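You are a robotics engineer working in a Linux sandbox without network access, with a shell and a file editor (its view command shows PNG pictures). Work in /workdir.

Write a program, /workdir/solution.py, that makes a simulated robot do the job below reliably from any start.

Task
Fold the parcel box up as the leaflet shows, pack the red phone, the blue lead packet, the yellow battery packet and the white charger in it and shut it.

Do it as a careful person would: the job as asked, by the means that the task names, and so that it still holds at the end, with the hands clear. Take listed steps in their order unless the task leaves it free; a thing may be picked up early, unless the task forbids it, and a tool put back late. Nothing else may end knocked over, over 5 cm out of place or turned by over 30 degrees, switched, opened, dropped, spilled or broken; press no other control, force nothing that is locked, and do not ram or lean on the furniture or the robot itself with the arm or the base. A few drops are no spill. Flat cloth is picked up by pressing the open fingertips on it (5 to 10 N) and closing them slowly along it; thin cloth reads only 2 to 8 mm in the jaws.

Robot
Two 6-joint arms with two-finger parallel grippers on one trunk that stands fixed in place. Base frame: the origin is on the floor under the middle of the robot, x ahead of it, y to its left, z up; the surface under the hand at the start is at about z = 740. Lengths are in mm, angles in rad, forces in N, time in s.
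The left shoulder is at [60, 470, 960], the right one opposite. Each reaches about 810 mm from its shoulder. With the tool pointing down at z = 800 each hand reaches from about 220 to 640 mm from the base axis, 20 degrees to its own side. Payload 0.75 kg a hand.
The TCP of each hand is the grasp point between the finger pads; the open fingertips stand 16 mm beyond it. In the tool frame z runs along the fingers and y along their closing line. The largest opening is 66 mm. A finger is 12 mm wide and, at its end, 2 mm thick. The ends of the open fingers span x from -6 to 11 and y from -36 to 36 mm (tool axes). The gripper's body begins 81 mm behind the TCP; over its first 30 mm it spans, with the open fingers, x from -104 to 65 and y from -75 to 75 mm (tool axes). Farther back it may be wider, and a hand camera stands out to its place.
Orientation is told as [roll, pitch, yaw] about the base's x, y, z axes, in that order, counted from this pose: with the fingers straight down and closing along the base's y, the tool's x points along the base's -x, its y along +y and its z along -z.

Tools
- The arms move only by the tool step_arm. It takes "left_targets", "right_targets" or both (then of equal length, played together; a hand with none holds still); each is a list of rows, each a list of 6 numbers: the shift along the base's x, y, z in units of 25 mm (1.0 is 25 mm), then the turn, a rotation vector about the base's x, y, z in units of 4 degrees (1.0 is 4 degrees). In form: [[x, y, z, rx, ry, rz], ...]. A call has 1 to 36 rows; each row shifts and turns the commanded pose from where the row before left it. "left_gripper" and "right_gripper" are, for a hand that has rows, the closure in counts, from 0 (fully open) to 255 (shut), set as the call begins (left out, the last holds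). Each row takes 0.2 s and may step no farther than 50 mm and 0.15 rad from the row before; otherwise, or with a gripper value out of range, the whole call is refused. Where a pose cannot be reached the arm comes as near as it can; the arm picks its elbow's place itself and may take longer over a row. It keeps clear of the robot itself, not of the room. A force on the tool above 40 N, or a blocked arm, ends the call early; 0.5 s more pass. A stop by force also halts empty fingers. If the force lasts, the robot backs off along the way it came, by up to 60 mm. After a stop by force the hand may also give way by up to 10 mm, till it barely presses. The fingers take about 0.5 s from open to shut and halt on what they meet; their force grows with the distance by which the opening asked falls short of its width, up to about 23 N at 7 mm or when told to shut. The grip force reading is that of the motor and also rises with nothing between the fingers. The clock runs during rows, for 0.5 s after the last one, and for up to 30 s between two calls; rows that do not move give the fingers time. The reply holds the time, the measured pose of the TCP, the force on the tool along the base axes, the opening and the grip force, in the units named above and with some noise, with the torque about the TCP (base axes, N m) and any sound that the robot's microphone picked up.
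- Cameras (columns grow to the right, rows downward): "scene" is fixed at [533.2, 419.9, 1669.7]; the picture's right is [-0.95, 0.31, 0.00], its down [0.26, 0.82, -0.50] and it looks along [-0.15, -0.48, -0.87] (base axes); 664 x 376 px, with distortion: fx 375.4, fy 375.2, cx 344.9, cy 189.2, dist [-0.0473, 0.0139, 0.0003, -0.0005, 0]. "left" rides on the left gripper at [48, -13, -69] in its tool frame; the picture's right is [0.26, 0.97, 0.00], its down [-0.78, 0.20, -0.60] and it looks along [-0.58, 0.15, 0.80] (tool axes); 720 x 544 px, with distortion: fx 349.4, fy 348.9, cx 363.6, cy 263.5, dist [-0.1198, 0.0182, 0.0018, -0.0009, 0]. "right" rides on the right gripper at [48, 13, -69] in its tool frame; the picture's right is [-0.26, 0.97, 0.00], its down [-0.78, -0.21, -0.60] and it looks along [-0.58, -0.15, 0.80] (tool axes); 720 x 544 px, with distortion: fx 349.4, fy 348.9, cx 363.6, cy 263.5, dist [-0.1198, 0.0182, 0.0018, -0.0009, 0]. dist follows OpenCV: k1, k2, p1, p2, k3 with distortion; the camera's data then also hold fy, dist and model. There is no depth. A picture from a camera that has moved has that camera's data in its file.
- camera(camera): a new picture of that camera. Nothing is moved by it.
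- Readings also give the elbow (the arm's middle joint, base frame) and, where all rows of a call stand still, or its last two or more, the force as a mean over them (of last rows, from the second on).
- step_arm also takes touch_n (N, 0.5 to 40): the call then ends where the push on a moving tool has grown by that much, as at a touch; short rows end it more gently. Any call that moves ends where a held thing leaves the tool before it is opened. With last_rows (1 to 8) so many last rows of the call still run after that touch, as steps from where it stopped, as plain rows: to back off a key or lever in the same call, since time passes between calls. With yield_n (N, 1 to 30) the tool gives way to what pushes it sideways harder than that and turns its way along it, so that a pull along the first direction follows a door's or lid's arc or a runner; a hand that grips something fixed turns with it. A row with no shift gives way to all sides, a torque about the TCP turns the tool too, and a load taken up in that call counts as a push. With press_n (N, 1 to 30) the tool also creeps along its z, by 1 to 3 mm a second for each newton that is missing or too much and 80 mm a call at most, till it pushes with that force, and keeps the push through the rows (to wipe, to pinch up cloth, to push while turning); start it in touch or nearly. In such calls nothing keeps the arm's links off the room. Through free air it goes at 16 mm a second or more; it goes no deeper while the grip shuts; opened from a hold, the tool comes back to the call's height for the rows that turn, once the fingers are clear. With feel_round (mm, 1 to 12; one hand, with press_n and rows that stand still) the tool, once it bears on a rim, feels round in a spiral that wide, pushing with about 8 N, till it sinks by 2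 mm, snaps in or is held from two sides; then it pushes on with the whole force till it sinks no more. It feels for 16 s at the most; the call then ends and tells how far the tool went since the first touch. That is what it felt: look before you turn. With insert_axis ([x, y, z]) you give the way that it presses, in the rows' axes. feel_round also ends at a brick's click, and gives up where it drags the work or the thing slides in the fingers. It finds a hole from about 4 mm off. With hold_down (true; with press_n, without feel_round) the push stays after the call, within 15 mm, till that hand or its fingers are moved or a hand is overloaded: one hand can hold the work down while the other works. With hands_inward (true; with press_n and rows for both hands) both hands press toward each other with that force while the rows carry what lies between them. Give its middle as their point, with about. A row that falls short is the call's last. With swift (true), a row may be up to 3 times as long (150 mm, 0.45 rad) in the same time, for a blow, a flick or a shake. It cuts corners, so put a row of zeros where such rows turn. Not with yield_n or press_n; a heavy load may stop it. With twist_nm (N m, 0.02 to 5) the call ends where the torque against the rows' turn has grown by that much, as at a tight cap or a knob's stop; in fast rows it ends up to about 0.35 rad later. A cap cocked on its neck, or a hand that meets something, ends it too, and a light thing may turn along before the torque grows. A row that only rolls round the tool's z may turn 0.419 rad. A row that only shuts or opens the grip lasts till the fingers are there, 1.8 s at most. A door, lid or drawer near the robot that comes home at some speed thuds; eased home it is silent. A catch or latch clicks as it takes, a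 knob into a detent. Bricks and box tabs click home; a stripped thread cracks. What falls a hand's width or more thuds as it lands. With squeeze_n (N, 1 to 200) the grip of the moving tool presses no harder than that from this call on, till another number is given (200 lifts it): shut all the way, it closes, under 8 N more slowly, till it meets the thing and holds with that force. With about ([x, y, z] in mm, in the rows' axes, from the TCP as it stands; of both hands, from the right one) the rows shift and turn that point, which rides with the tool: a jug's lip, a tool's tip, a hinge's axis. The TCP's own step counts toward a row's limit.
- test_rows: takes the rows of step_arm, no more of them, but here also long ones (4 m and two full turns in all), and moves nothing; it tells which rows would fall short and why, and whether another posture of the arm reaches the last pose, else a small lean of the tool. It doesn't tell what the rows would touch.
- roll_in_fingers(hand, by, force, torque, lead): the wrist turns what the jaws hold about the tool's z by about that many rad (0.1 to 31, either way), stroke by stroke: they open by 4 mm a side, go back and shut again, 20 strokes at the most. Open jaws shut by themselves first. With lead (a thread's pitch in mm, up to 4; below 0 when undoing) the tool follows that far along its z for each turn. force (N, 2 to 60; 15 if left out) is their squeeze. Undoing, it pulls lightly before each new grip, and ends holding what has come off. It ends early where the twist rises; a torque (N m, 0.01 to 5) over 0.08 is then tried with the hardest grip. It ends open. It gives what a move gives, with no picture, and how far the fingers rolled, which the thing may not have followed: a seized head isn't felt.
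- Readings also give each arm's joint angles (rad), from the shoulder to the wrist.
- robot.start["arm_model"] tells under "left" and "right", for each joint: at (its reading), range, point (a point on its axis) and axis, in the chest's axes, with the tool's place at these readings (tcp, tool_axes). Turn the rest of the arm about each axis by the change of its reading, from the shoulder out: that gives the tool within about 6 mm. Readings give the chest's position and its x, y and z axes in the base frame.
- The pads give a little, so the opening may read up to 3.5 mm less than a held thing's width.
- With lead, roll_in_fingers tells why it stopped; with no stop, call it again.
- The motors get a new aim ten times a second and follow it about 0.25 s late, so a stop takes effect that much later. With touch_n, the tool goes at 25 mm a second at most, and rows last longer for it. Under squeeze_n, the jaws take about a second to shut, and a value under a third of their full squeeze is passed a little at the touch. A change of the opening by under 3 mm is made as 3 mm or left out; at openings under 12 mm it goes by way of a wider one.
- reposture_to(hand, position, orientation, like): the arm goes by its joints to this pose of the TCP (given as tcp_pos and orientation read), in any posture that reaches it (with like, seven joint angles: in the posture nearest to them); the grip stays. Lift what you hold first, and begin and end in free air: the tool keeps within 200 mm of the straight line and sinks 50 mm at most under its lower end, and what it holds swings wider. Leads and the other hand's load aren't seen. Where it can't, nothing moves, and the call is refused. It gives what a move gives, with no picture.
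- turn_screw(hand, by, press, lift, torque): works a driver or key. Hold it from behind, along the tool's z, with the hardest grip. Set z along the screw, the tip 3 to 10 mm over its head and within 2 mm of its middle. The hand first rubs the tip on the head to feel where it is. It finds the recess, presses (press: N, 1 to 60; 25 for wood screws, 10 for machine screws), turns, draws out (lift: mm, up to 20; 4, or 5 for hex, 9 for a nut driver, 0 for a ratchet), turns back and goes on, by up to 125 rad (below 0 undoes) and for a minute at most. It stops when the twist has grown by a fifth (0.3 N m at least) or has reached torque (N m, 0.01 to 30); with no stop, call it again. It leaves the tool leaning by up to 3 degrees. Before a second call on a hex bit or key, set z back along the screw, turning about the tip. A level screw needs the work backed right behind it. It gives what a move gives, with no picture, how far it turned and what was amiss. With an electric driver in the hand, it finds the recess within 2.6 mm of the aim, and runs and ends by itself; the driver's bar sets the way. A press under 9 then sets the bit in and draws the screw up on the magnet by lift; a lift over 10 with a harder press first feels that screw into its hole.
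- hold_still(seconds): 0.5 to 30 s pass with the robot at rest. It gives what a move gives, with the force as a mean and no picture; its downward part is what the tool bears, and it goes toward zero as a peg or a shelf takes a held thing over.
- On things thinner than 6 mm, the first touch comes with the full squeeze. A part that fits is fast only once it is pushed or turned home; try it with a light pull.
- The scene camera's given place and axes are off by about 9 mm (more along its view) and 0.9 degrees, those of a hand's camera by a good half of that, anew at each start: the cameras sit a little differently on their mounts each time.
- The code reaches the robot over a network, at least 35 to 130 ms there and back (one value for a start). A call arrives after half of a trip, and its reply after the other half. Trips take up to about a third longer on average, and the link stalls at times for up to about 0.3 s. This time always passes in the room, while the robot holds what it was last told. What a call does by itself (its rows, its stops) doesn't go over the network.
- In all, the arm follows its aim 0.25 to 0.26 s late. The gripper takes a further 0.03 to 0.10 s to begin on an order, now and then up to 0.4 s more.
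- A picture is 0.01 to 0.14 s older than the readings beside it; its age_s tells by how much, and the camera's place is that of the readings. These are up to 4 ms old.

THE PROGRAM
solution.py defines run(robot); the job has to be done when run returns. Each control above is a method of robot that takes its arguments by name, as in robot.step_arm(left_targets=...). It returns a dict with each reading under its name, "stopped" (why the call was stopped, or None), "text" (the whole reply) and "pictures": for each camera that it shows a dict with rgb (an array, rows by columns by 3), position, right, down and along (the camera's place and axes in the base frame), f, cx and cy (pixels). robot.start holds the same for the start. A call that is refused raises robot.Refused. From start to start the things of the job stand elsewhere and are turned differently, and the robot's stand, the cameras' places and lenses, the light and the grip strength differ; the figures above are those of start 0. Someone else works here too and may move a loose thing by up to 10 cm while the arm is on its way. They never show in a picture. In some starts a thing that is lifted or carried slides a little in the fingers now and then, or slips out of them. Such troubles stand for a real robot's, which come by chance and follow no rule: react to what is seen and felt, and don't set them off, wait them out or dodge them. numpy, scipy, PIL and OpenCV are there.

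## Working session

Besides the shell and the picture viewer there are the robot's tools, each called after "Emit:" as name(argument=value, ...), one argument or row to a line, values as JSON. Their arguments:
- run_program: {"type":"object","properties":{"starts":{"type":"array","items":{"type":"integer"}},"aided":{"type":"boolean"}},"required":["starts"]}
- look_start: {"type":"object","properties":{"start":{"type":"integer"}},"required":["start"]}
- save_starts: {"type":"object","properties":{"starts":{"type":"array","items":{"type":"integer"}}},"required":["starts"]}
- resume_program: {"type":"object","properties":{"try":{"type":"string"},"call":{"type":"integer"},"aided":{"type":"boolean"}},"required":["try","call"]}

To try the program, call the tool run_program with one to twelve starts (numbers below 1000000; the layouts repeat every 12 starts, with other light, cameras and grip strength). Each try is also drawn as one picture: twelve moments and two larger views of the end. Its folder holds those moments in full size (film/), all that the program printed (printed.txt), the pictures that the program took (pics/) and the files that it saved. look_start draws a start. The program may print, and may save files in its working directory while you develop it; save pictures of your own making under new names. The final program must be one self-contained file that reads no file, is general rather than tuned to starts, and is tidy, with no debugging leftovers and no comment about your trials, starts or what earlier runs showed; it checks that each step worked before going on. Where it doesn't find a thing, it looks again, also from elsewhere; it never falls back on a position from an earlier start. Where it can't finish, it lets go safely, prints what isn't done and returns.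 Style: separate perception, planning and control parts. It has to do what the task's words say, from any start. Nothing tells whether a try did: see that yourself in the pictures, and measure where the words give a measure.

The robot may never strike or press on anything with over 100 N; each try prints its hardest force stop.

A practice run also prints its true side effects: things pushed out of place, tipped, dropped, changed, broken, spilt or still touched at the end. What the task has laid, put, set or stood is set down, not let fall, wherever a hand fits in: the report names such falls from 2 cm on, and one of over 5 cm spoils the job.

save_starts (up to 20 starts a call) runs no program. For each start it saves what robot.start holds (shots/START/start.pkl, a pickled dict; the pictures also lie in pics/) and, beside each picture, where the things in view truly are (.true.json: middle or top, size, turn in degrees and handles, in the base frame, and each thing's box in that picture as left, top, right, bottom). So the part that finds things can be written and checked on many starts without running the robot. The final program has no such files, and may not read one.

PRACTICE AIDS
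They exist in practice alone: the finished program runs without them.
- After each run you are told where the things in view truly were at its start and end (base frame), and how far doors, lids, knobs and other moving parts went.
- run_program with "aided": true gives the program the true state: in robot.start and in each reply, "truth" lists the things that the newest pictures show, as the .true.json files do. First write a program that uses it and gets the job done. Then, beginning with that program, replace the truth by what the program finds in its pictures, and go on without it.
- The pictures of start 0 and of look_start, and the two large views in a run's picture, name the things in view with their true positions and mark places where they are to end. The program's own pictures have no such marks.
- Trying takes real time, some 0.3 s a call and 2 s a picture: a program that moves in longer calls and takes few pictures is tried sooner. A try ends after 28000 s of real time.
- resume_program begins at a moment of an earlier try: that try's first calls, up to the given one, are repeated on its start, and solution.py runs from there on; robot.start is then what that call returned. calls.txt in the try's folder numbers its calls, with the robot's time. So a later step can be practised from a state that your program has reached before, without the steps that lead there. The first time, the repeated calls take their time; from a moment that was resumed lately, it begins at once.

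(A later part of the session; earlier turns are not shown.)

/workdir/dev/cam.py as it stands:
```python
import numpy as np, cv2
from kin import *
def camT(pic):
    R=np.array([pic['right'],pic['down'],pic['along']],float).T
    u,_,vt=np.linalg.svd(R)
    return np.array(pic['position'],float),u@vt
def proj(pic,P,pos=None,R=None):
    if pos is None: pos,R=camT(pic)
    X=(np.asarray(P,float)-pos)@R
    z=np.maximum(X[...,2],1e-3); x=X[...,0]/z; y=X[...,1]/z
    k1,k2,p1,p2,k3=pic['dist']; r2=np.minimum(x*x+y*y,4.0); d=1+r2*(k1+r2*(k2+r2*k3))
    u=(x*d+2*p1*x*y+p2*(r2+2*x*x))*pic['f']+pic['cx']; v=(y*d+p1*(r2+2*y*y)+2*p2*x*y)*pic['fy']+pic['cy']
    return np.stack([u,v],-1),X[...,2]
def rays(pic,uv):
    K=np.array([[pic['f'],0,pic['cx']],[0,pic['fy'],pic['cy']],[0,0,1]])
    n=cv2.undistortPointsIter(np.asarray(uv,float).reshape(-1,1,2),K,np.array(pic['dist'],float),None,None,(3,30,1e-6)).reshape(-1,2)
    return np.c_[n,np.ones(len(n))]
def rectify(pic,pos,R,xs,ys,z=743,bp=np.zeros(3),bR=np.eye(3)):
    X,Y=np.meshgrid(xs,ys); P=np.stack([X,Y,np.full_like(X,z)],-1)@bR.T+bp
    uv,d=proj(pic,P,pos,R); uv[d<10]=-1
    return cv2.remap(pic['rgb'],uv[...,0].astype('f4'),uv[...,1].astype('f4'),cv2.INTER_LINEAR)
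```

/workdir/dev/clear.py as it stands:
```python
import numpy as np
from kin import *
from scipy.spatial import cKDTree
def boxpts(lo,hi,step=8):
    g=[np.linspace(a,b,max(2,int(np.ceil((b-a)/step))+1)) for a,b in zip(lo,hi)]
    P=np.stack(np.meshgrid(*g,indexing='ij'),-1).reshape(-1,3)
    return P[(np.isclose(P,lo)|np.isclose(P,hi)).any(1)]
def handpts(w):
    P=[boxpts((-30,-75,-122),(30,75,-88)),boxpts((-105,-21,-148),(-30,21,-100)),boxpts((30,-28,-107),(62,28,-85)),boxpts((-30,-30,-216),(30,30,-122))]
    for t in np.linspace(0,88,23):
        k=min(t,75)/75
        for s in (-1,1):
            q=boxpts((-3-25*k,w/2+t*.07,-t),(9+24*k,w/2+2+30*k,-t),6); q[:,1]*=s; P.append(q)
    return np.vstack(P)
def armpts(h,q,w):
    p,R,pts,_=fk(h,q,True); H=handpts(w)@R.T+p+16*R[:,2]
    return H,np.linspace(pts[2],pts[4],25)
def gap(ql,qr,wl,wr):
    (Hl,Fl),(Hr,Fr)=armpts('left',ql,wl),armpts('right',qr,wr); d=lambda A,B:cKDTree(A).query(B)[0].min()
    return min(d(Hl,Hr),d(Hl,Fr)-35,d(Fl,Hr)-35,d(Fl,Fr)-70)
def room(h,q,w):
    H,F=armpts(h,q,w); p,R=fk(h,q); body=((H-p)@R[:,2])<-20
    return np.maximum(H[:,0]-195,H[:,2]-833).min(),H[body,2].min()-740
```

```bash
cd /workdir; cat src/b_perception.py; cat dev/lib.py; cat w/f1.py
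```

```text
# ======================================================================================
# Perception
# ======================================================================================

ARM = {"left": slice(0, 26), "right": slice(26, 52)}
SPOT, HEIGHT = slice(52, 55), 55
HINGE = {name: 56 + k for k, name in enumerate(HINGES)}
STATE_SIZE = 56 + len(HINGES)


def sample(image, uv):
    return ndimage.map_coordinates(image, [uv[..., 1], uv[..., 0]], order=1, mode="nearest")


def disc(radius):
    return cv2.getStructuringElement(cv2.MORPH_ELLIPSE, (2 * radius + 1, 2 * radius + 1))


def grow(mask, radius):
    return cv2.dilate(mask.astype(np.uint8), disc(radius)) > 0


def shrink(mask, radius):
    return cv2.erode(mask.astype(np.uint8), disc(radius)) > 0


def grey_balance(rgb, gains=None):
    """Channel gains that make the table, the commonest near-grey in a picture, neutral."""
    pixels = cv2.blur(rgb, (5, 5))[::5, ::5].reshape(-1, 3).astype(float) + 1
    pixels = pixels[(pixels.mean(1) > 60) & (pixels.max(1) < 245)]
    tint = np.log(pixels[:, [0, 2]] / pixels[:, [1]])
    if gains is None:
        counts, xs, ys = np.histogram2d(*tint.T, bins=25, range=[[-0.15, 0.2], [-0.2, 0.15]])
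        i, j = np.unravel_index(ndimage.gaussian_filter(counts, 1).argmax(), counts.shape)
        centre = np.array([xs[i], ys[j]])
    else:
        centre = -np.log(gains[[0, 2]])
    for _ in range(3):
        near = np.linalg.norm(tint - centre, axis=1) < 0.04
        if near.mean() > 0.1:
            centre = tint[near].mean(0)
    return np.exp(-np.array([centre[0], 0, centre[1]]))


class View:
    """A hand camera's picture, free of distortion and colour cast, with the posture it was taken in."""

    BORDER = 50

    def __init__(self, side, picture, joints, widths, gains):
        self.side, self.joints, self.widths = side, joints, widths
        axes = np.array([picture["right"], picture["down"], picture["along"]], float).T
        tip = tip_pose(side, joints[side])
        self.mount = Pose(tip.R.T @ (np.array(picture["position"]) - tip.p), tip.R.T @ turn(turn_vector(axes)))
        self.focal = np.array([picture["f"], picture.get("fy", picture["f"])])
        self.centre = np.array([picture["cx"], picture["cy"]]) + self.BORDER
        self.shape = tuple(n + 2 * self.BORDER for n in picture["rgb"].shape[:2])
        lens = [np.array([[self.focal[0], 0, self.centre[0] - b], [0, self.focal[1], self.centre[1] - b], [0, 0, 1]])
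                for b in (self.BORDER, 0)]
        maps = cv2.initUndistortRectifyMap(lens[0], np.array(picture.get("dist", [0.0] * 5)), None, lens[1],
                                           self.shape[::-1], cv2.CV_32FC1)
        rgb = cv2.remap(picture["rgb"].astype("f4"), *maps, cv2.INTER_LINEAR, borderMode=cv2.BORDER_REPLICATE)
        self.framed = cv2.remap(np.ones(picture["rgb"].shape[:2], np.uint8), *maps, cv2.INTER_NEAREST) > 0
        red, green, blue = np.moveaxis(cv2.GaussianBlur(rgb, (0, 0), 0.8) * gains.astype("f4"), 2, 0)
        total = red + green + blue + 12
        self.light = np.log(total)
        self.warm = (red - blue) / total
        self.green = (green - (red + blue) / 2) / total
        self.hidden = ~self.framed

    def camera(self, calibration):
        mount = Pose(self.mount.p + calibration[CAMERA], turn(calibration[CAMERA_TURN]) @ self.mount.R)
        return compose(tip_pose(self.side, self.joints[self.side], calibration), mount)

    def project(self, camera, points):
        local = (points - camera.p) @ camera.R
        return local[..., :2] / np.maximum(local[..., 2:], 1) * self.focal + self.centre, local[..., 2]

    def rays(self, camera, uv):
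        """The pixels' rays, scaled so that a length along them is a depth."""
        return np.concatenate([(uv - self.centre) / self.focal, np.ones(uv.shape[:-1] + (1,))], -1) @ camera.R.T

    def covered(self, camera, bodies, step=1):
        """The pixels, each step-th of them, that the bodies cover."""
        mask = np.zeros((-(-self.shape[0] // step), -(-self.shape[1] // step)), np.uint8)
        for solid, pose in bodies:
            corners = place(pose, solid.corners)
            uv, depth = self.project(camera, corners)
            if depth.min() < 10:
                cuts = [a + (b - a) * (da - 10) / (da - db) for a, da in zip(corners, depth)
                        for b, db in zip(corners, depth) if da >= 10 > db]
                uv = self.project(camera, np.array([*corners[depth >= 10], *cuts]).reshape(-1, 3))[0]
            if len(uv) > 2:
                cv2.fillConvexPoly(mask, cv2.convexHull((uv * (8 / step)).astype(np.int32)), 1, shift=3)
        return mask > 0

    def shows(self, uv, mask=None):
        """Whether the pixels lie in the picture and clear of the robot (or in the given mask)."""
        u, v = np.rint(uv[..., 0]).astype(int), np.rint(uv[..., 1]).astype(int)
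        inside = (u >= 0) & (v >= 0) & (u < self.shape[1]) & (v < self.shape[0])
        return inside & (~self.hidden if mask is None else mask)[v * inside, u * inside]

    def card(self):
        """+1 where a pixel has the colour of card, -1 where it has not, 0 where it doesn't tell."""
        telling = ~self.hidden & (self.warm < 0.4) & (self.warm > -0.1) & (self.green > -0.05)
        return np.clip((self.warm - 0.09) / 0.04, -1, 1) * telling


Edges = namedtuple("Edges", "points owner edge uv normal depth on_table")


def trace_edges(view, camera, bodies, owners, table):
    """Points on the visible outlines of the bodies numbered in owners; on_table marks those seen against it."""
    eyes = [(camera.p - pose.p) @ pose.R for _, pose in bodies]
    found = []
    for k in owners:
        solid, pose = bodies[k]
        keep = solid.outline(eyes[k])
        points = place(pose, solid.points[keep])
        uv, depth = view.project(camera, points)
        along = view.project(camera, points + 0.5 * solid.tangents[keep] @ pose.R.T)[0] - uv
        inward = view.project(camera, points + 0.01 * (place(pose, solid.corners).mean(0) - points))[0] - uv
        normal = along[:, ::-1] * [1, -1] / (np.linalg.norm(along, axis=1, keepdims=True) + 1e-9)
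        normal *= -np.sign((normal * inward).sum(1, keepdims=True))
        found.append((points, np.full(len(uv), k), 1024 * k + solid.edges[keep], uv, normal, depth))
    points, owner, edge, uv, normal, depth = map(np.concatenate, zip(*found))
    keep = (depth > 30) & view.shows(uv + 3 * normal) & view.shows(uv - 3 * normal)
    points, owner, edge, uv, normal, depth = (a[keep] for a in (points, owner, edge, uv, normal, depth))
    rays = view.rays(camera, np.concatenate([uv + k * normal for k in (-2.5, 1, 5)]))
    nearest = np.min([solid.hit(eye, rays @ pose.R) for (solid, pose), eye in zip(bodies, eyes)], 0)
    inner, outer, farther = nearest.reshape(3, -1)
    clear = np.isinf(outer) & np.isinf(farther)
    keep = (inner > depth - 12) & (clear | (np.minimum(outer, farther) > depth + 8))
    clear &= table.lies_behind(camera.p, rays[2 * len(uv):])
    return Edges(*(a[keep] for a in (points, owner, edge, uv, normal, depth, clear)))


def edge_profiles(view, edges, reach):
    """Offsets along each edge point's normal, and how much of an edge the picture shows at them."""
    offsets = np.arange(-reach - 3, reach + 4)
    across = edges.uv[:, None] + offsets[:, None] * edges.normal[:, None]
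    grid = across + np.arange(-4, 5, 2)[:, None, None, None] * (edges.normal[:, None, ::-1] * [1, -1])
    light, warm = (ndimage.gaussian_filter1d(sample(image, grid), 1.0, axis=2, order=1)
                   for image in (view.light, view.warm))
    against_table = -warm.mean(0) / 0.012
    against_any = 0.6 * np.hypot(light.mean(0) / 0.02, warm.mean(0) / 0.012) + 0.4 * np.abs(light).mean(0) / 0.02
    strength = np.where(edges.on_table[:, None], against_table, against_any)
    return offsets, strength * view.shows(across) * (np.abs(offsets) <= reach)


def best_offsets(offsets, strength, spread):
    """Where each profile peaks, nearer peaks being preferred, and how high."""
    rows = np.arange(len(strength))
    rank = np.sqrt(np.maximum(strength, 0)) * np.exp(-0.5 * (offsets / spread[:, None]) ** 2)
    rank[:, 1:-1] *= (strength[:, 1:-1] >= strength[:, 2:]) & (strength[:, 1:-1] >= strength[:, :-2])
    k = np.clip(rank.argmax(1), 1, len(offsets) - 2)
    a, b, c = strength[rows, k - 1], strength[rows, k], strength[rows, k + 1]
    return offsets[k] + np.clip(0.5 * (a - c) / np.minimum(a - 2 * b + c, -1e-6), -1, 1), b


def climb(score, spot, steps):
    """Pattern search for the best spot near the given one."""
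    spot, best = np.array(spot, float), score(spot)
    for step in steps:
        moves = np.concatenate([np.diag(step), -np.diag(step)])
        for _ in range(12):
            scores = [score(spot + move) for move in moves]
            if max(scores) <= best:
                break
            best, spot = max(scores), spot + moves[np.argmax(scores)]
    return spot, best


class TableMap:
    """Where the bare table top has been seen, and what has to be taken to stand elsewhere."""

    CELL, LOW, SHAPE = 5.0, np.array([50.0, -800.0]), (170, 320)

    def __init__(self):
        self.height = TABLE
        self.bare = self.inset = self.headroom = None

    def cells(self):
        xy = self.LOW + self.CELL * np.stack(np.indices(self.SHAPE), -1)
        return np.concatenate([xy, np.full(self.SHAPE + (1,), self.height)], -1)

    def at(self, grid, points):
        index = np.clip(np.rint((points[..., :2] - self.LOW) / self.CELL), 0, np.array(self.SHAPE) - 1).astype(int)
        return grid[index[..., 0], index[..., 1]]

    def lies_behind(self, eye, rays):
        if self.bare is None:
            return np.ones(rays.shape[:-1], bool)
        reach = (self.height - eye[2]) / np.minimum(rays[..., 2:], -1e-3)
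        return self.at(self.bare, eye + reach * rays)

    def under(self, bodies):
        mask = np.zeros(self.SHAPE, np.uint8)
        for solid, pose in bodies:
            corners = (place(pose, solid.corners)[:, 1::-1] - self.LOW[::-1]) / self.CELL
            cv2.fillConvexPoly(mask, cv2.convexHull((corners * 8).astype(np.int32)), 1, shift=3)
        return mask > 0

    def survey(self, sightings, blank, things, height):
        """Spreads out from the blank over all that is smooth and grey in the (view, camera) sightings."""
        self.height = height
        cells, known = self.cells(), self.under(blank)
        patches = []
        for view, camera in sightings:
            uv, depth = view.project(camera, cells)
            seen = view.shows(uv) & (depth > 50) & (np.linalg.norm(cells - camera.p, axis=-1) < 800)
            labels = ndimage.label(plain_grey(view))[0]
            patches.append(seen * labels[tuple(np.rint(uv[..., ::-1] * seen[..., None]).astype(int).transpose(2, 0, 1))])
        bare = np.zeros(self.SHAPE, bool)
        seeds = grow(known, 3) & ~grow(known, 1)
        for _ in range(4):
            for patch in patches:
                hits, sizes = np.bincount(patch[seeds], minlength=patch.max() + 1), np.bincount(patch.ravel())
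                bare |= (patch > 0) & ((hits > 15) & ((hits > 0.15 * sizes) | (hits > 60)))[patch]
            seeds |= shrink(bare, 1)
        bare = shrink(grow(bare | known | grow(self.under(things), 2), 3), 3)
        islands = ndimage.label(bare)[0]
        self.bare = islands == np.bincount(islands[known]).argmax()
        self.inset = (ndimage.distance_transform_edt(self.bare) - ndimage.distance_transform_edt(~self.bare)) * self.CELL
        blocked = ~self.bare & (np.cumsum(shrink(self.bare, 4), 0) > 0) | ~self.bare.any(0) & (cells[..., 0] > 350)
        self.headroom = (ndimage.distance_transform_edt(~blocked) - ndimage.distance_transform_edt(blocked)) * self.CELL

    def clearance(self, points):
        """How far points are from what stands beyond the bare table, taken to be low at its rim and to rise."""
        beside, above = self.at(self.headroom, points), points[..., 2] - self.height
        return np.maximum(beside, np.maximum((above - 80 + 2 * np.minimum(beside, 0)) / 2.2, above - 300))


def plain_grey(view):
    light = cv2.GaussianBlur(view.light, (0, 0), 1.2)
    slope = np.hypot(*np.gradient(light))
    warm, green = (cv2.GaussianBlur(image, (0, 0), 2) for image in (view.warm, view.green))
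    grey = (np.abs(warm - 0.005) < 0.045) & (np.abs(green) < 0.022) & ~view.hidden
    return shrink(grey & (slope < 0.018), 1)


def thing_colour(view, name):
    """+1 where a pixel has the thing's colour, -1 where it has not, 0 where it doesn't tell."""
    if name == "white charger":
        grey = (np.abs(view.warm) < 0.07) & (np.abs(view.green) < 0.03) & ~view.hidden
        around = [cv2.blur(image.astype("f4"), (151, 151)) for image in (view.light * grey, grey)]
        excess = view.light - around[0] / np.maximum(around[1], 1e-3)
        evidence = np.where(grey, np.clip((excess - 0.09) / 0.06, -1, 1), -1)
    elif name == "blue lead packet":
        evidence = np.clip((-view.warm - 0.08) / 0.05, -1, 1)
    elif name == "yellow battery packet":
        evidence = np.clip(np.minimum(view.warm - 0.2, view.green - 0.05) / 0.03, -1, 1)
    else:
        evidence = np.clip(np.minimum(view.warm - 0.12, -view.green - 0.07) / 0.03, -1, 1)
    filled = np.zeros(view.shape, np.uint8)
    outlines = cv2.findContours(shrink(grow(evidence > 0.3, 2), 2).astype(np.uint8), cv2.RETR_EXTERNAL,
                                cv2.CHAIN_APPROX_SIMPLE)[0]
    for outline in outlines:
        cv2.fillConvexPoly(filled, cv2.convexHull(outline), 1)
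    return np.where(filled, 1.0, evidence) * ~view.hidden


def find_thing(name, view, camera, height, allowed):
    """The best match for a thing that lies at this height: (spot, quality up to 1), or None.

    allowed(spot) rules places out."""
    evidence = thing_colour(view, name)
    coarse = cv2.blur(evidence, (2, 2))[::2, ::2]
    solid, (width, length, tall) = THING_SOLIDS[name], THINGS[name].size
    labels, count = ndimage.label(evidence > 0.3)
    areas = np.bincount(labels.ravel())
    best = None
    for blob in np.flatnonzero(areas[1:] > 150) + 1:
        ray = view.rays(camera, np.argwhere(labels == blob).mean(0)[::-1])
        depth = (height + tall / 2 - camera.p[2]) / min(ray[2], -1e-3)
        middle = camera.p + depth * ray
        expected = width * length * view.focal.prod() / depth ** 2
        if not (0.15 < areas[blob] / expected < 3.5 and allowed(middle)):
            continue

        def cover(spot):
            return view.covered(camera, [(solid, on_table(spot, height))], 2)

        def score(spot):
            return coarse[cover(spot)].sum()

        starts = sorted(([*middle[:2], angle] for angle in range(0, 180, 20)), key=score)[-2:]
        spot, total = max((climb(score, start, [(8, 8, 10), (3, 3, 4), (1, 1, 1.5)]) for start in starts),
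                          key=lambda result: result[1])
        mask = cover(spot)
        beside = grow(mask, 5) & ~grow(mask, 2)
< truncated lines 294-323 >
        return self.x[HINGE[hinge]]

    def angles(self, x=None):
        return dict(zip(HINGES, (self.x if x is None else x)[HEIGHT + 1:]))

    def doubt(self, hinge):
        return np.sqrt(self.P[HINGE[hinge], HINGE[hinge]])

    def box_bodies(self, x=None):
        x = self.x if x is None else x
        poses = panel_poses(self.angles(x), on_table(x[SPOT], x[HEIGHT]))
        return [(PANELS[name].solid, poses[name]) for name in PANELS]

    def thing_bodies(self):
        return [(THING_SOLIDS[name], on_table(spot, self.x[HEIGHT])) for name, spot in self.things.items()]

    def loosen(self, index, sigma):
        index = np.arange(STATE_SIZE)[index]
        self.P[index, index] += np.square(sigma)

    def expect(self, hinge, angle, sigma):
        """Replaces what is known of a hinge."""
        k = HINGE[hinge]
        self.P[k], self.P[:, k] = 0, 0
        self.x[k], self.P[k, k] = angle, sigma ** 2

    def mask_robot(self, view):
        camera = view.camera(self.calibration(view.side))
        bodies = {side: hand_bodies(tip_pose(side, view.joints[side], self.calibration(side)), view.widths[side])
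                  for side in SIDES}
        own = view.covered(camera, bodies[view.side][:4])
        other = view.covered(camera, bodies[OTHER[view.side]] + [(DECK, Pose(np.zeros(3), np.eye(3)))])
        black = (view.light < np.log(150)) & (np.abs(view.warm) < 0.08)
        near = grow(own | other, 25)
        view.hidden = grow(own | other | ~view.framed | grow(shrink(black & near, 3), 3), 4)

    def take_in(self, view):
        """Readies the belief for a new view: what was left of the arm's error fades with the change of posture."""
        q = view.joints[view.side]
        fade = np.exp(-np.linalg.norm((q - self.postures.get(view.side, q)) * [2, 2, 2, 1, 1, 0.5]))
        rest = np.arange(STATE_SIZE)[ARM[view.side]][REST.start:]
        self.x[rest] *= fade
        self.P[rest] *= fade
        self.P[:, rest] *= fade
        self.loosen(rest, CALIBRATION_SIGMA[REST.start:] * np.sqrt(1.02 - fade ** 2))
        self.postures[view.side] = q
        self.mask_robot(view)

    def pixel_rates(self, view, x, edges, on_box):
        """How far each edge point moves along its normal, in pixels, for a change of each part of the state."""
        calibration = x[ARM[view.side]]
        camera = view.camera(calibration)
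        slope = edges.normal * view.focal
        local = np.c_[slope, -(edges.normal * (edges.uv - view.centre)).sum(1)] / edges.depth[:, None]
        pull = local @ camera.R.T
        twists = []
        for k, sigma in enumerate(CALIBRATION_SIGMA * 1e-3):
            moved = view.camera(calibration + sigma * np.eye(26)[k])
            twists.append(np.r_[moved.p - camera.p, turn_vector(moved.R @ camera.R.T)] / sigma)
        rates = np.zeros((len(pull), STATE_SIZE))
        rates[:, ARM[view.side]] = -np.c_[pull, np.cross(edges.points - camera.p, pull)] @ np.array(twists).T
        if not on_box:
            rates[:, ARM[view.side]] *= np.isin(np.arange(26), np.arange(CAMERA.start, CAMERA_TURN.stop))
            return rates
        frame = on_table(x[SPOT], x[HEIGHT])
        rates[:, SPOT] = np.c_[pull[:, :2], np.radians(np.cross(edges.points - frame.p, pull)[:, 2])]
        rates[:, HEIGHT] = pull[:, 2]
        poses, names = panel_poses(self.angles(x), frame), np.array(list(PANELS))[edges.owner]
        for name in HINGES:
            hinge, axis = place(poses[name], [PANELS[name].hinge])[0], poses[name].R @ PANELS[name].axis
            rates[:, HINGE[name]] = np.radians(np.cross(edges.points - hinge, pull) @ axis) * np.isin(names, carried_by(name))
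        return rates

    def fit(self, view, measure, start, reaches, on_box=True):
        """The state and covariance that best explain the edges that measure(x, reach) finds."""
        x, P = start.copy(), self.P
        for reach in reaches:
            edges, offsets, strength = measure(x, reach)
            if len(edges.uv) < 4:
                break
            J = self.pixel_rates(view, x, edges, on_box)
            spread = np.clip(2 * np.sqrt(((J @ self.P) * J).sum(1)), 2.5, reach)
            miss, peak = best_offsets(offsets, strength, spread)
            mm = view.focal[0] / edges.depth
            alike = np.unique(edges.edge, return_inverse=True, return_counts=True)
            variance = (0.6 ** 2 + (0.2 * mm) ** 2 + alike[2][alike[1]] * (0.3 * mm) ** 2) * np.where(edges.on_table, 1, 2.5)
            weight = np.clip(peak - 0.7, 0, 1) / variance
            width = np.maximum(0.25 * spread, 0.7 * mm + 0.5)
            origin, residual = x, miss
            for _ in range(4):
                trust = weight / (1 + (residual / width) ** 2) ** (1 if reach > 6 else 2)
                P = np.linalg.solve(np.eye(STATE_SIZE) + self.P @ (J.T * trust) @ J, self.P)
                x = self.x + P @ (J.T * trust) @ (miss + J @ (origin - self.x))
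                residual = miss - J @ (x - origin)
        return x, (P + P.T) / 2

    def fit_fingers(self, view):
        """Places the camera on the hand by the outlines of the open fingers."""
        def measure(x, reach):
            calibration = x[ARM[view.side]]
            tip = tip_pose(view.side, view.joints[view.side], calibration)
            bodies = [(FINGER_ENDS[sign], finger_pose(tip, sign, view.widths[view.side])) for sign in (-1, 1)]
            edges = trace_edges(view, view.camera(calibration), bodies, (0, 1), TableMap())
            edges = Edges(*(a[(edges.points - tip.p) @ tip.R[:, 2] > -32] for a in edges))
            offsets = np.arange(-reach - 3, reach + 4)
            light = sample(view.light, edges.uv[:, None] + offsets[:, None] * edges.normal[:, None])
            dark_within = ndimage.minimum_filter1d(light, 7, axis=1) < np.log(230)
            rise = ndimage.gaussian_filter1d(np.exp(light), 1.0, axis=1, order=1)
            return edges, offsets, dark_within * rise / 12

        view.hidden = ~view.framed
        self.x, self.P = self.fit(view, measure, self.x, (36, 24, 14, 8, 5, 3), on_box=False)
        self.mask_robot(view)

    def fit_box(self, view, start, reaches, ignore=()):
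        owners = [k for k, name in enumerate(PANELS) if name not in ignore]

        def measure(x, reach):
            edges = trace_edges(view, view.camera(x[ARM[view.side]]), self.box_bodies(x), owners, self.table)
            return edges, *edge_profiles(view, edges, reach)

        return self.fit(view, measure, start, reaches)

    def support(self, view, x, names=tuple(PANELS)):
        """For each visible edge point of the panels, how well (0 to 1) the picture bears it out."""
        owners = [k for k, name in enumerate(PANELS) if name in names]
        edges = trace_edges(view, view.camera(x[ARM[view.side]]), self.box_bodies(x), owners, self.table)
        if not len(edges.uv):
            return edges, np.zeros(0)
        offsets, strength = edge_profiles(view, edges, 3)
        return edges, np.clip((strength * np.exp(-0.5 * (offsets / 3) ** 2)).max(1) / 1.5 - 0.33, 0, 1)

    def card_evidence(self, view, step):
        """The view's card colour, thinned out; it counts as card only in front of the bare table."""
        uv = np.stack(np.meshgrid(np.arange(0, view.shape[1], step), np.arange(0, view.shape[0], step)), -1)
        camera = view.camera(self.calibration(view.side))
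        card = cv2.blur(view.card(), (step, step))[::step, ::step]
        return np.where(self.table.lies_behind(camera.p, view.rays(camera, uv)), card, np.minimum(card, 0.3 * card))

    def misfit(self, view, x):
        """The share of the box's area in the picture on which picture and state clearly disagree."""
        card = self.card_evidence(view, 4)
        model = view.covered(view.camera(x[ARM[view.side]]), self.box_bodies(x), 4)
        wrong = shrink(model & (card < -0.5), 1).sum()
        if self.table.bare is not None:
            wrong += shrink(~model & (card > 0.5), 1).sum()
        return wrong / max((model & (card != 0)).sum(), 500)

    def search_spot(self, views, shifts, turns):
        """The state with the box moved to where, of all the shifts and turns, it best covers the card in the views."""
        evidence = [(view, view.camera(self.calibration(view.side)), self.card_evidence(view, 8)) for view in views]
        poses = panel_poses(self.angles())
        bodies = [(PANELS[name].solid, poses[name]) for name in PANELS]

        def score(spot):
            frame, total = on_table(spot, self.x[HEIGHT]), 0
            for view, camera, card in evidence:
                total += card[view.covered(Pose((camera.p - frame.p) @ frame.R, frame.R.T @ camera.R), bodies, 8)].sum()
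            return total

        spots = sorted((self.spot + spot for spot in itertools.product(shifts, shifts, turns)), key=score)
        x = self.x.copy()
        x[SPOT] = max((climb(score, spot, [(20, 20, 8), (8, 8, 3), (3, 3, 1)]) for spot in spots[-8:]),
                      key=lambda result: result[1])[0]
        return x

    def search_hinge(self, view, x, hinge, low, high, unsure):
        """The angle between low and high that the view bears out best, and by how much it beats distant ones."""
        names = [name for name in carried_by(hinge)
                 if not any(name in carried_by(other) for other in unsure if other in carried_by(hinge)[1:])]
        skipped = [name for other in unsure if other != hinge for name in carried_by(other) if name not in names]
        camera, card = view.camera(x[ARM[view.side]]), self.card_evidence(view, 3)
        angles, scores, trial = np.arange(low, high + 1, 2.0), [], x.copy()
        for trial[HINGE[hinge]] in angles:
            bodies = [body for name, body in zip(PANELS, self.box_bodies(trial)) if name not in skipped]
            edges, borne = self.support(view, trial, names)
            scores.append((borne - 0.45).sum() + card[view.covered(camera, bodies, 3)].sum() / 40)
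        scores = np.array(scores) - 0.5 * ((angles - self.angle(hinge)) / max(self.doubt(hinge), 10)) ** 2
        best = scores.argmax()
        return angles[best], scores[best] - scores[np.abs(angles - angles[best]) > 9].max(initial=scores.min())

    def update(self, view, unsure=None):
        """Corrects the belief by a view; unsure maps hinges to the ranges that they may lie in.

        Returns whether the picture could be explained."""
        unsure = dict(unsure or {})
        loose = [name for hinge in unsure for name in carried_by(hinge)]
        saved = self.x.copy(), self.P.copy()
        for lost in (False, True):
            x = self.x
            if lost:
                self.x = x = self.search_spot([view], (-80, -40, 0, 40, 80), (-16, 0, 16))
                self.loosen(SPOT, (15, 15, 5))
            if unsure:
                x = self.fit_box(view, x, (24, 14, 8, 5), loose)[0]
                waiting = dict(unsure)
                for hinge, (low, high) in unsure.items():
                    x[HINGE[hinge]], lead = self.search_hinge(view, x, hinge, low, high, waiting)
                    if lead > 2:
                        self.expect(hinge, x[HINGE[hinge]], 4)
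                        del waiting[hinge]
                loose = [name for hinge in waiting for name in carried_by(hinge)]
            x, P = self.fit_box(view, x, (10, 6, 4, 3) if unsure else (28, 18, 11, 7, 4, 3), loose)
            if self.misfit(view, x) < (0.04 if not loose else 0.15):
                self.x, self.P = x, P
                return True
            self.x, self.P = saved[0].copy(), saved[1].copy()
        return False

    def find_blank(self, views):
        """Looks for the flat blank anywhere before the robot."""
        self.x[SPOT] = 420, -60, 180
        self.x = self.search_spot(views, (-180, -120, -60, 0, 60, 120, 180), range(-180, 180, 20))
        return [self.update(view) for view in views]
import glob,pickle,sys,time
for f in sorted(glob.glob('/workdir/src/*.py')): exec(compile(open(f).read(),f,'exec'))
np.set_printoptions(precision=1,suppress=True,linewidth=200)
def qstart(r,h):
    p=np.array(r[h+'_tcp_pos']); R=Rotation.from_euler('xyz',r[h+'_orientation']).as_matrix()@DOWN
    return joints_for(h,Pose(p+16*R[:,2],R))
def startview(st,h):
    pic=st['pictures'][h]; return View(h,pic,{s:qstart(st,s) for s in SIDES},{s:st[s+'_gripper_width'] for s in SIDES},grey_balance(pic['rgb']))
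def img(v):
    t=np.exp(v.light); r=t*(1/3-v.green/3+v.warm/2); b=t*(1/3-v.green/3-v.warm/2); g=t*(1/3+2*v.green/3)
    im=np.clip(np.dstack([b,g,r]),0,255); im=255*(im/255)**.75; im[v.hidden]*=[1,.6,.6]; return im.astype('u1')
def draw(b,v,x=None,k=.6,tag=''):
    x=b.x if x is None else x; im=cv2.resize(img(v),None,fx=k,fy=k,interpolation=cv2.INTER_AREA); e,s=b.support(v,x)
    for uv,t,q in zip(e.uv,e.on_table,s): cv2.circle(im,tuple((uv*k*4).astype(int)),5,((0,255,0) if t else (255,255,0)) if q>.4 else (0,0,255),-1,cv2.LINE_AA,2)
    im=im[::-1,::-1].copy(); cv2.putText(im,tag,(3,14),0,.45,(0,255,255),1,cv2.LINE_AA); return im
def sheet(ims,cols,path='/workdir/w/a.png'):
    ims=list(ims)
    while len(ims)%cols: ims.append(0*ims[0])
    cv2.imwrite(path,np.vstack([np.hstack(ims[i:i+cols]) for i in range(0,len(ims),cols)]))
exec(open('/workdir/dev/lib.py').read())
from scipy.optimize import least_squares
V=[startview(pickle.load(open(f'shots/{s}/start.pkl','rb')),h) for s in range(12) for h in SIDES]
def setf(p):
    sec=((0,p[0],p[1],0,p[2]),(40,*p[3:7]))
    for s in(-1,1): FINGER_ENDS[s]=finger(s,sec,3.)
def run(show=False):
    out=[];cal=[];ims=[]
    for v in V:
        b=Belief(); b.fit_fingers(v); c=b.calibration(v.side); cal.append(c[14:20]*[1,1,1,1e3,1e3,1e3]); v.hidden0=v.hidden; v.hidden=~v.framed
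        tip=tip_pose(v.side,v.joints[v.side],c); bodies=[(FINGER_ENDS[s],finger_pose(tip,s,v.widths[v.side])) for s in(-1,1)]
        e=trace_edges(v,v.camera(c),bodies,(0,1),TableMap()); e=Edges(*(a[(e.points-tip.p)@tip.R[:,2]>-32] for a in e)); o=np.arange(-12,13)
        l=np.exp(sample(v.light,e.uv[:,None]+o[:,None]*e.normal[:,None])); m,pk=best_offsets(o,ndimage.gaussian_filter1d(l,1,axis=1,order=1),np.full(len(l),8.))
        L=(e.points-tip.p)@tip.R; L[:,1]=np.abs(L[:,1])-33; near=np.sign((e.points-tip.p)@tip.R[:,1])*HANDED[v.side]
        out.append(np.c_[L,near,m*e.depth/v.focal[0],pk]); v.hidden=v.hidden0
        im=img(v)
        for uv in e.uv: cv2.circle(im,tuple(uv.astype(int)),1,(0,255,0),-1)
        ims.append(cv2.resize(im[::-1,::-1],None,fx=.58,fy=.58,interpolation=cv2.INTER_AREA))
    A=np.vstack(out); A=A[A[:,5]>10]; cal=np.array(cal)
    for key in sorted({tuple(r) for r in A[:,:4].round(0)}):
        m=(A[:,:4].round(0)==key).all(1)
        if m.sum()>8 and (int(-key[2])%9<3): print(np.array(key),'%.2f %.2f'%(np.median(A[m,4]),1.48*np.median(np.abs(A[m,4]-np.median(A[m,4])))),end=' | ')
    print('\nleft',cal[::2].mean(0),cal[::2].std(0),'right',cal[1::2].mean(0),cal[1::2].std(0)); sheet(ims[:6],3)
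run()
```

```bash
cd /workdir; sed -n 290,326p src/b_perception.py
```

```text
        spot, total = max((climb(score, start, [(8, 8, 10), (3, 3, 4), (1, 1, 1.5)]) for start in starts),
                          key=lambda result: result[1])
        mask = cover(spot)
        beside = grow(mask, 5) & ~grow(mask, 2)
        uncut = view.shows(view.project(camera, place(on_table(spot, height), solid.corners))[0]).mean()
        quality = total / mask.sum() * (0.7 + 0.3 * uncut) - (coarse[beside] > 0).mean()
        if best is None or quality > best[1]:
            best = spot, quality
    return best


class Belief:
    """A Gaussian estimate of both arms' calibration, the box's place and its hinge angles."""

    def __init__(self):
        self.x = np.zeros(STATE_SIZE)
        self.x[HEIGHT] = TABLE
        self.P = np.diag(np.r_[CALIBRATION_SIGMA, CALIBRATION_SIGMA, 30, 30, 8, 3, [0.3] * len(HINGES)] ** 2)
        self.postures = {}
        self.table = TableMap()
        self.things = {}

    @property
    def spot(self):
        return self.x[SPOT].copy()

    @property
    def frame(self):
        return on_table(self.x[SPOT], self.x[HEIGHT])

    def calibration(self, side):
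        return self.x[ARM[side]]

    def angle(self, hinge):
        return self.x[HINGE[hinge]]

    def angles(self, x=None):
```

```bash
cd /workdir; sed -n 1,215p dev/ctl.py
```

```text
import numpy as np, pickle, os, re
from kin import *
from cam import *
import clear
np.set_printoptions(precision=1,suppress=True,linewidth=200)
TIP=16.
def grav(h,q):
    p,R,pts,axs=fk(h,q,True)
    m=[(1,(pts[1]+pts[2])/2,.8),(2,(pts[2]+pts[3])/2,.35),(3,(pts[3]+pts[4])/2,.4),(4,(pts[4]+pts[5])/2,.15),(5,p+R@[-10,0,-105],.65)]
    return np.array([sum(axs[j]@np.cross(c-pts[j],[0,0,-9.81e-3*w]) for k,c,w in m if k>=j) for j in range(6)])
BG=np.array([0,3.3,1.45,12,13,0])*1e-3
CJ=1/np.array([130,250,400,80,80,10.])
class Arm:
    bias=np.zeros(3)
    def __init__(s,h,r):
        s.h=h; s.off=np.zeros(6); s.mnt=np.zeros(6)
        s.read(r); s.qd=s.q.copy(); s.qe=s.q.copy(); s.F=np.zeros(6); s.dirn=np.zeros(6)
        s.x=np.r_[np.zeros(6),np.array([3.3,21,10,4.3,4.5,5.4])*1e-3]
        s.P=np.diag(np.r_[[5.]*3,[.015]*3,np.array([1,4,3,1.5,2,1.5])*1e-3]**2)
        s.cmd=fk(h,s.q-BG*grav(h,s.q))
    def read(s,r):
        p,R=pose(r,s.h); q0=qread(r,s.h); q=ik(s.h,p,R,q0)
        s.q=q0 if q is None or np.abs(q-q0).max()>.01 else q
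        s.width=r[s.h+'_gripper_width']; s.force=np.array(r[s.h+'_ft_force'])
    def tip(s,q=None):
        p,R=fk(s.h,(s.q if q is None else q)+s.off); return p+TIP*R[:,2]+s.bias,R
    def goal(s): return s.tip(s.qd)
    def solve(s,p,R,near=None):
        q=ik(s.h,np.asarray(p,float)-s.bias-TIP*R[:,2],R,(s.qd if near is None else near)+s.off)
        return None if q is None else q-s.off
    def rows(s,qs):
        out=[]
        for q in qs:
            s.qd=q[:6]; s.F=q[6:]; q=s.qd+CJ*(jac(s.h,s.qd).T@s.F)*1e-3
            s.dirn=np.clip(s.dirn+(q-s.qe)/0.003,-1,1); s.qe=q
            p,R=fk(s.h,q-BG*grav(s.h,q)+s.x[6:]*s.dirn)
            p=p-s.x[:3]; R=R@rm(-s.x[3:6])
            d=p-s.cmd[0]; w=rv(R@s.cmd[1].T); k=max(np.linalg.norm(d)/49,np.linalg.norm(w)/.147,1); d/=k; w/=k
            s.cmd=(s.cmd[0]+d,rm(w)@s.cmd[1])
            out.append([float(v) for v in np.r_[d/25,np.degrees(w)/4]])
        return out
    def resync(s):
        s.cmd=fk(s.h,s.q-BG*grav(s.h,s.q)); s.qd=s.q.copy(); s.qe=s.q.copy(); s.F=np.zeros(6); s.x[:6]=0; s.P[:6]=0; s.P[:,:6]=0; s.P[:6,:6]=np.diag(np.r_[[5.]*3,[.015]*3]**2)
    def learn(s):
        pc,Rc=s.cmd[0]+s.x[:3],s.cmd[1]@rm(s.x[3:6]); qc=ik(s.h,pc,Rc,s.q)
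        if qc is None: return
        e=s.q-(qc+BG*grav(s.h,s.q)-s.x[6:]*s.dirn)
        Ji=np.linalg.inv(jac(s.h,qc)); H=np.c_[Ji[:,:3],Ji[:,3:]@Rc,-np.diag(s.dirn)]
        N=np.diag((np.array([1.3,3,4,3,3.5,3.5])*1e-3)**2+(s.x[6:]*(1-np.abs(s.dirn)))**2)
        K=s.P@H.T@np.linalg.inv(H@s.P@H.T+N); s.x=s.x+K@e; s.P=s.P-K@H@s.P
def lerp(a,b,n):
    w=rv(b[1]@a[1].T)
    return [(a[0]+(np.asarray(b[0])-a[0])*i/n,rm(w*i/n)@a[1]) for i in range(1,n+1)]
class Rig:
    def __init__(s,robot,resume=None):
        s.robot=robot; s.n=0; s.snap={}; s.pics=[]; s.st={}
        s.arm={h:Arm(h,robot.start) for h in('left','right')}
        s.r=robot.start
        if resume:
            s.snap={k:v for k,v in pickle.load(open(f'/workdir/runs/{resume[0]}/snap.pkl','rb')).items() if k<=resume[1]}
            s.n=resume[1]; s.arm,s.st=pickle.loads(s.snap[s.n])
            for a in s.arm.values(): a.F=np.r_[a.F,0,0,0][:6]
    def done(s):
        s.n+=1; s.snap[s.n]=pickle.dumps((s.arm,s.st))
    def save(s):
        pickle.dump(s.snap,open('snap.pkl','wb')); pickle.dump(s.pics,open('pics.pkl','wb'))
    def play(s,qs,grip={},free=(),**kw):
        n=max(len(v) for v in qs.values())
        qs={h:list(v)+[v[-1]]*(n-len(v)) for h,v in qs.items()}
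        Q={h:[q[:6]+a.off for q in qs[h]] if h in qs else [a.qd+a.off]*n for h,a in s.arm.items()}; ws={h:max(a.width,66*(1-grip[h]/255) if h in grip else 0) for h,a in s.arm.items()}
        ks=sorted({*range(0,n,3),n-1}); gp=min(clear.gap(Q['left'][k],Q['right'][k],ws['left'],ws['right']) for k in ks); rm_=np.min([clear.room(h,Q[h][k],ws[h]) for h in qs for k in ks],0)
        if gp<12 or rm_[0]<8 or rm_[1]<0: print(f'  !{s.n+1} gap {gp:.0f} deck {rm_[0]:.0f} table {rm_[1]:.0f}')
        i=0; again=0
        while i<n:
            keep={h:np.r_[a.qd,a.F] for h,a in s.arm.items()}
            a={h+'_targets':s.arm[h].rows(v[i:i+36]) for h,v in qs.items()}
            a.update({h+'_gripper':int(g) for h,g in grip.items()})
            s.r=r=s.robot.step_arm(**a,**kw)
            for h in s.arm: s.arm[h].read(r)
            if r['stopped'] and 'measured one' in r['stopped']:
                for h in s.arm: s.arm[h].resync(); print('   resync',h,s.arm[h].force)
            if i+36>=n and not r['stopped']:
                for h in free: s.arm[h].learn()
            s.done()
            extra=[l for l in r['text'].split('\n') if not l.startswith(('left','right','chest','time','truth','stop'))]
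            if r['stopped'] or extra: print('  #%d'%s.n,r['stopped'],extra)
            if r['stopped']:
                if 'left the tool' not in r['stopped'] or again>2: break
                again+=1; i+=int(re.search(r'row (\d+)',r['stopped']).group(1))-1
                for h in s.arm: qs.setdefault(h,[keep[h]]*n)
            else: i+=36
        return r
    def qpath(s,h,poses,step=8,turn=4):
        a=s.arm[h]; cur=a.goal(); q=a.qd; F0=a.F; out=[]
        for b in poses:
            F=np.zeros(6) if len(b)<3 else np.r_[b[2],0,0,0][:6]; b=(np.asarray(b[0],float),b[1])
            n=int(np.ceil(max(np.linalg.norm((F-F0)[:3])/5,np.linalg.norm(b[0]-cur[0])/step,np.degrees(np.linalg.norm(rv(b[1]@cur[1].T)))/turn,1e-3)))
            for i,(p,R) in enumerate(lerp(cur,b,n)):
                q=a.solve(p,R,q)
                if not ok(q,.02): raise RuntimeError(f'unreachable {h} {p} {q}')
                out.append(np.r_[q,F0+(F-F0)*(i+1)/n])
            cur=b; F0=F
        return out
    def line(s,h,poses,step=8,turn=4,grip=None,free=False,**kw):
        return s.play({h:s.qpath(h,poses,step,turn)},{} if grip is None else {h:grip},[h] if free else [],**kw)
    def jpath(s,h,p,R):
        a=s.arm[h]; q=a.solve(p,R)
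        if not ok(q,.02): raise RuntimeError(f'unreachable {h} {p} {q}')
        p0,Ra=a.goal()
        n=int(max(np.abs(q-a.qd).max()/.1,np.linalg.norm(p-p0)/28,np.linalg.norm(rv(R@Ra.T))/.095))+1
        return [np.r_[a.qd+(q-a.qd)*i/n,np.zeros(6)] for i in range(1,n+1)]
    def go(s,h,p,R,grip=None):
        return s.play({h:s.jpath(h,np.array(p,float),R)},{} if grip is None else {h:grip},[h])
    def look(s,c,tag=''):
        r=s.robot.camera(camera=c); s.done(); pic=r['pictures'][c]
        s.truth={t['name'].replace('parcel box ',''):t for t in r.get('truth',[])}
        s.pics.append(dict(c=c,pic=pic,tag=f'{s.n} {tag}',q={h:a.q.copy() for h,a in s.arm.items()},tip={h:a.tip() for h,a in s.arm.items()},width={h:a.width for h,a in s.arm.items()},truth=s.truth))
        return pic
    def say(s,tag,h,truth=True):
        a=s.arm[h]; p,R=a.tip(); g=a.goal()
        t={x['name'].replace('parcel box ',''):x for x in s.r.get('truth',[])}
        b=t.get('parcel box',{})
        print(f'#{s.n}',tag,h[0],p,'err',p-g[0],'F',a.force,'w',a.width,'g',s.r[h+'_grasp_force'],*((b.get('centre'),b.get('yaw'),b.get('tilt'),' '.join(f"{''.join(w[0] for w in k.split()) if ' ' in k else k}={v['now']:.0f}" for k,v in sorted(t.items()) if abs(v.get('now',0))>1.5)) if truth else ()))
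def tool(az,tilt,spin=0):
    """fingers lean by tilt from straight down toward azimuth az; spin 0: camera on the trailing (lower) side, closing line level"""
    return Rz(az)@Ry(-tilt)@Rz(spin)@R0
def cal7(g):
    g.arm['right'].off=np.array([-7.3,-.7,-4.3,68.5,-27.2,-70.8])*1e-3; g.arm['right'].mnt=np.array([3,.1,-6.9,-.0066,-.0021,-.0064])
    g.arm['left'].off=np.array([18.7,4.7,-.2,-70.3,12.6,-15.2])*1e-3; g.arm['left'].mnt=np.array([-4,6,6.3,.0019,-.0018,-.004])
CAMP={'right':np.array([47.9,12.9,-69.6]),'left':np.array([47.2,-12.8,-69.8])}
def truecam(e,mnt,off):
    h=e['c']; p,R=fk(h,e['q'][h]); cp,cR=camT(e['pic']); mp=R.T@(cp-p); mR=R.T@cR
    p,R=fk(h,e['q'][h]+off)
    return p+R@(mp+mnt[:3]),R@rm(mnt[3:])@mR
def at(p,R,pt=(0,0,0),F=(0,0,0)): return (np.asarray(p,float)-R@np.asarray(pt,float),R,np.r_[F,np.cross(R@(np.asarray(pt,float)+[0,0,TIP]),F)])
def boxpose(g,c='scene'):
    g.look(c); b=g.truth['parcel box']; g.st['bp']=np.array(b['centre'][:2]+[740.]); g.st['yaw']=b['yaw']
def B(g,x,y,z): return g.st['bp']+Rz(g.st['yaw'])@np.array([x,y,z],float)
def T(g,az,tilt,spin=0): return tool(az+g.st['yaw'],tilt,spin)

def low(R,w=66):
    """lowest fingertip corner (tool frame)"""
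    c=np.array([[x,y*(w/2+e),0] for x in (-3,9) for y in (-1,1) for e in (0,2)]); z=c@R[2]
    return c[z<z.min()+.3].mean(0)
def V(g,x,y,z): return Rz(g.st['yaw'])@np.array([x,y,z],float)
def press(g,h,p,R,F=12,w=66,grip=0):
    pt=low(R,w); pt[1]*=abs(R[2,1])>.02
    g.go(h,*at(p+[0,0,70],R,pt)[:2],grip=grip)
    g.line(h,[at(p+[0,0,8],R,pt)],step=12,free=True)
    g.line(h,[at(p,R,pt),at(p,R,pt,(0,0,-F))],step=4)
def rise(g,h,dz=70,**k):
    p,R=g.arm[h].goal(); g.line(h,[(p,R),(p+[0,0,dz],R)],step=15,free=True,**k)
def drag(g,h,C,yaw,F=12):
    p,R=g.arm[h].goal(); M=Rz(yaw-g.st['yaw']); C=np.array([*C,740.]); n=8; w=rv(M); ps=[]
    for i in range(1,n+1):
        Mi=rm(w*i/n); ps.append([g.st['bp']+(C-g.st['bp'])*i/n+Mi@(p-g.st['bp']),Mi@R])
    d=ps[-1][0]-p; d=d/max(np.linalg.norm(d),15)*.35*F
    g.line(h,[(a,b,d+[0,0,-F]) for a,b in ps]+[(*ps[-1],(0,0,-F))])
    g.st['bp']=C; g.st['yaw']=yaw
def setF(g,h,F):
    p,R=g.arm[h].goal(); return g.qpath(h,[(p,R,F)])

def sync(g):
    t={x['name'].replace('parcel box ',''):x for x in g.r.get('truth',[])}
    if 'parcel box' in t: b=t['parcel box']; g.st['bp']=np.array(b['centre'][:2]+[740.]); g.st['yaw']=b['yaw']
    else: print('no truth')
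def W(g,p,R,pt=(0,0,0),F=(0,0,0)):
    M=Rz(g.st['yaw']); return at(g.st['bp']+M@np.asarray(p,float),M@R,pt,M@np.asarray(F,float))
def count(w): return int(np.clip(255*(1-w/66),0,255))
def hand(az,roll,flip,lean=0):
    """closing line toward azimuth az; roll>0 moves the wrist against az; flip=+1: camera looks to the left of az"""
    return Rz(az)@Ry(-roll)@tool(90*flip,lean)
def fold(g,h,H,az,L,flip,rounds,tag='',z=2.6):
    n=Rz(az)@np.array([1.,0,0]); H=np.array([*H,z])
    def PB(ro,w,F,d,dz=0):
        R=hand(az,ro,flip); return W(g,H-n*(d+1)+[0,0,dz],R,(3,-np.sign(R[:,1]@n)*(w/2+1),0),(0,0,-F))
    a=g.arm[h]
    for i,(d,sq,ro,wend,hold) in enumerate(rounds):
        if i==0:
            g.go(h,*PB(-2,66,0,d,70)[:2],grip=0); g.line(h,[PB(-2,66,0,d,8)],free=True,step=12)
            g.line(h,[PB(-2,66,0,d),PB(-2,66,20,d)],step=3)
            w=L+d; g.line(h,[PB(-2,w,22,d)]*4,grip=count(w-11),squeeze_n=sq); g.say(tag+' shut',h); print('d',a.width+1.7-L)
            w=a.width+1; g.line(h,[PB(ro,w,22,d)],turn=4)
        else:
            sync(g)
            g.line(h,[PB(0,66,0,d,2),PB(0,66,0,d),PB(0,66,18,d)],step=4); g.say(tag+' down',h)
            g.line(h,[PB(r,w,18,d) for r,w in zip(np.linspace(0,ro,13)[[0,0,0,1,2,3,4,5,6,7,8,9,10,11,12]],np.interp(range(15),[0,3,8,14],[66,60,(54+wend)/2+3,wend]))]+[PB(ro,wend,18,d)]*int(hold*5),grip=count(wend-12),squeeze_n=sq)
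            w=a.width
        g.say(tag+' top',h)
        if i and 0: g.look(h)
        g.line(h,[PB(ro*.8,min(w+25,66),0,d,1),PB(ro*.6,66,0,d,2),PB(0,66,0,d,4)],grip=0,turn=7,step=20); g.say(tag+' rel',h)
    g.line(h,[PB(0,66,0,d,80)],step=15,free=True)

def hold(g,h,xy,az,lean=33,F=22,w=66,z=2.6):
    R=tool(az,lean); pt=(9 if lean>3 else 3,0,0); P=lambda dz,F=0:W(g,[*xy,z+dz],R,pt,(0,0,-F))
    g.go(h,*P(75)[:2],grip=count(w)); g.line(h,[P(8)],step=12,free=True); g.line(h,[P(0),P(0,F)],step=4)
def lift(g,h,H,az,L,flip,tag='',z=2.6,ro=27,sq=16,wait=3,d=None):
    n=Rz(az)@np.array([1.,0,0]); H=np.array([*H,z]); a=g.arm[h]
    if d is None: d=min((66-L)/2,7)
    def PB(ro,w,F,dz=0):
        R=hand(az,ro,flip); return W(g,H-n*(d+1)+[0,0,dz],R,(3,-np.sign(R[:,1]@n)*(w/2+1),0),(0,0,-F))
    g.go(h,*PB(-2,66,0,75)[:2],grip=0); g.line(h,[PB(-2,66,0,8)],free=True,step=12)
    g.line(h,[PB(-2,66,0),PB(-2,66,20)],step=3); g.say(tag+' land',h)
    w=L+d; g.line(h,[PB(-2,w,22)]*4,grip=count(w-11),squeeze_n=sq); g.say(tag+' shut',h); print('d %.1f'%(a.width+1.7-L))
    w=a.width+1; g.line(h,[PB(ro,w,22)]*int(1+wait*5),turn=4); g.say(tag+' top',h)
    g.line(h,[PB(ro*.7,w,8),PB(ro*.4,w,4)],turn=5)
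    g.line(h,[PB(ro*.2,66,0,3),PB(0,66,0,8)],grip=0,turn=5); g.say(tag+' rel',h)
def sweep(g,h,H,az,L,flip,th0,th1,wait,tag='',lean=0,r=40,F=0,first=True):
    n=Rz(az)@np.array([1.,0,0]); H=np.array([*H,1.3]); R=hand(az,-2,flip,lean); pt=(9 if lean>3 else -3 if lean<-3 else 3,np.sign(R[:,1]@n)*33,0)
    P=lambda u,z,F=(0,0,0):W(g,H+n*u+[0,0,z],R,pt,F); c=lambda t:np.cos(np.radians(t)); s=lambda t:np.sin(np.radians(t))
    ps=[]
    for t in np.r_[np.arange(th0,th1,10),th1]:
        if t<=90: k=L-7; ps.append(P(k*c(t),max(k*s(t)-(k-r)*1.5,1)))
        else: ps.append(P(r*c(t)+1.3*s(t),r*s(t)-1.3*c(t)))
    g.line(h,[P(L*c(th0)+9,max(L*s(th0)-12,1)+8),P(L*c(th0)+9,max(L*s(th0)-12,1))],grip=0)
```

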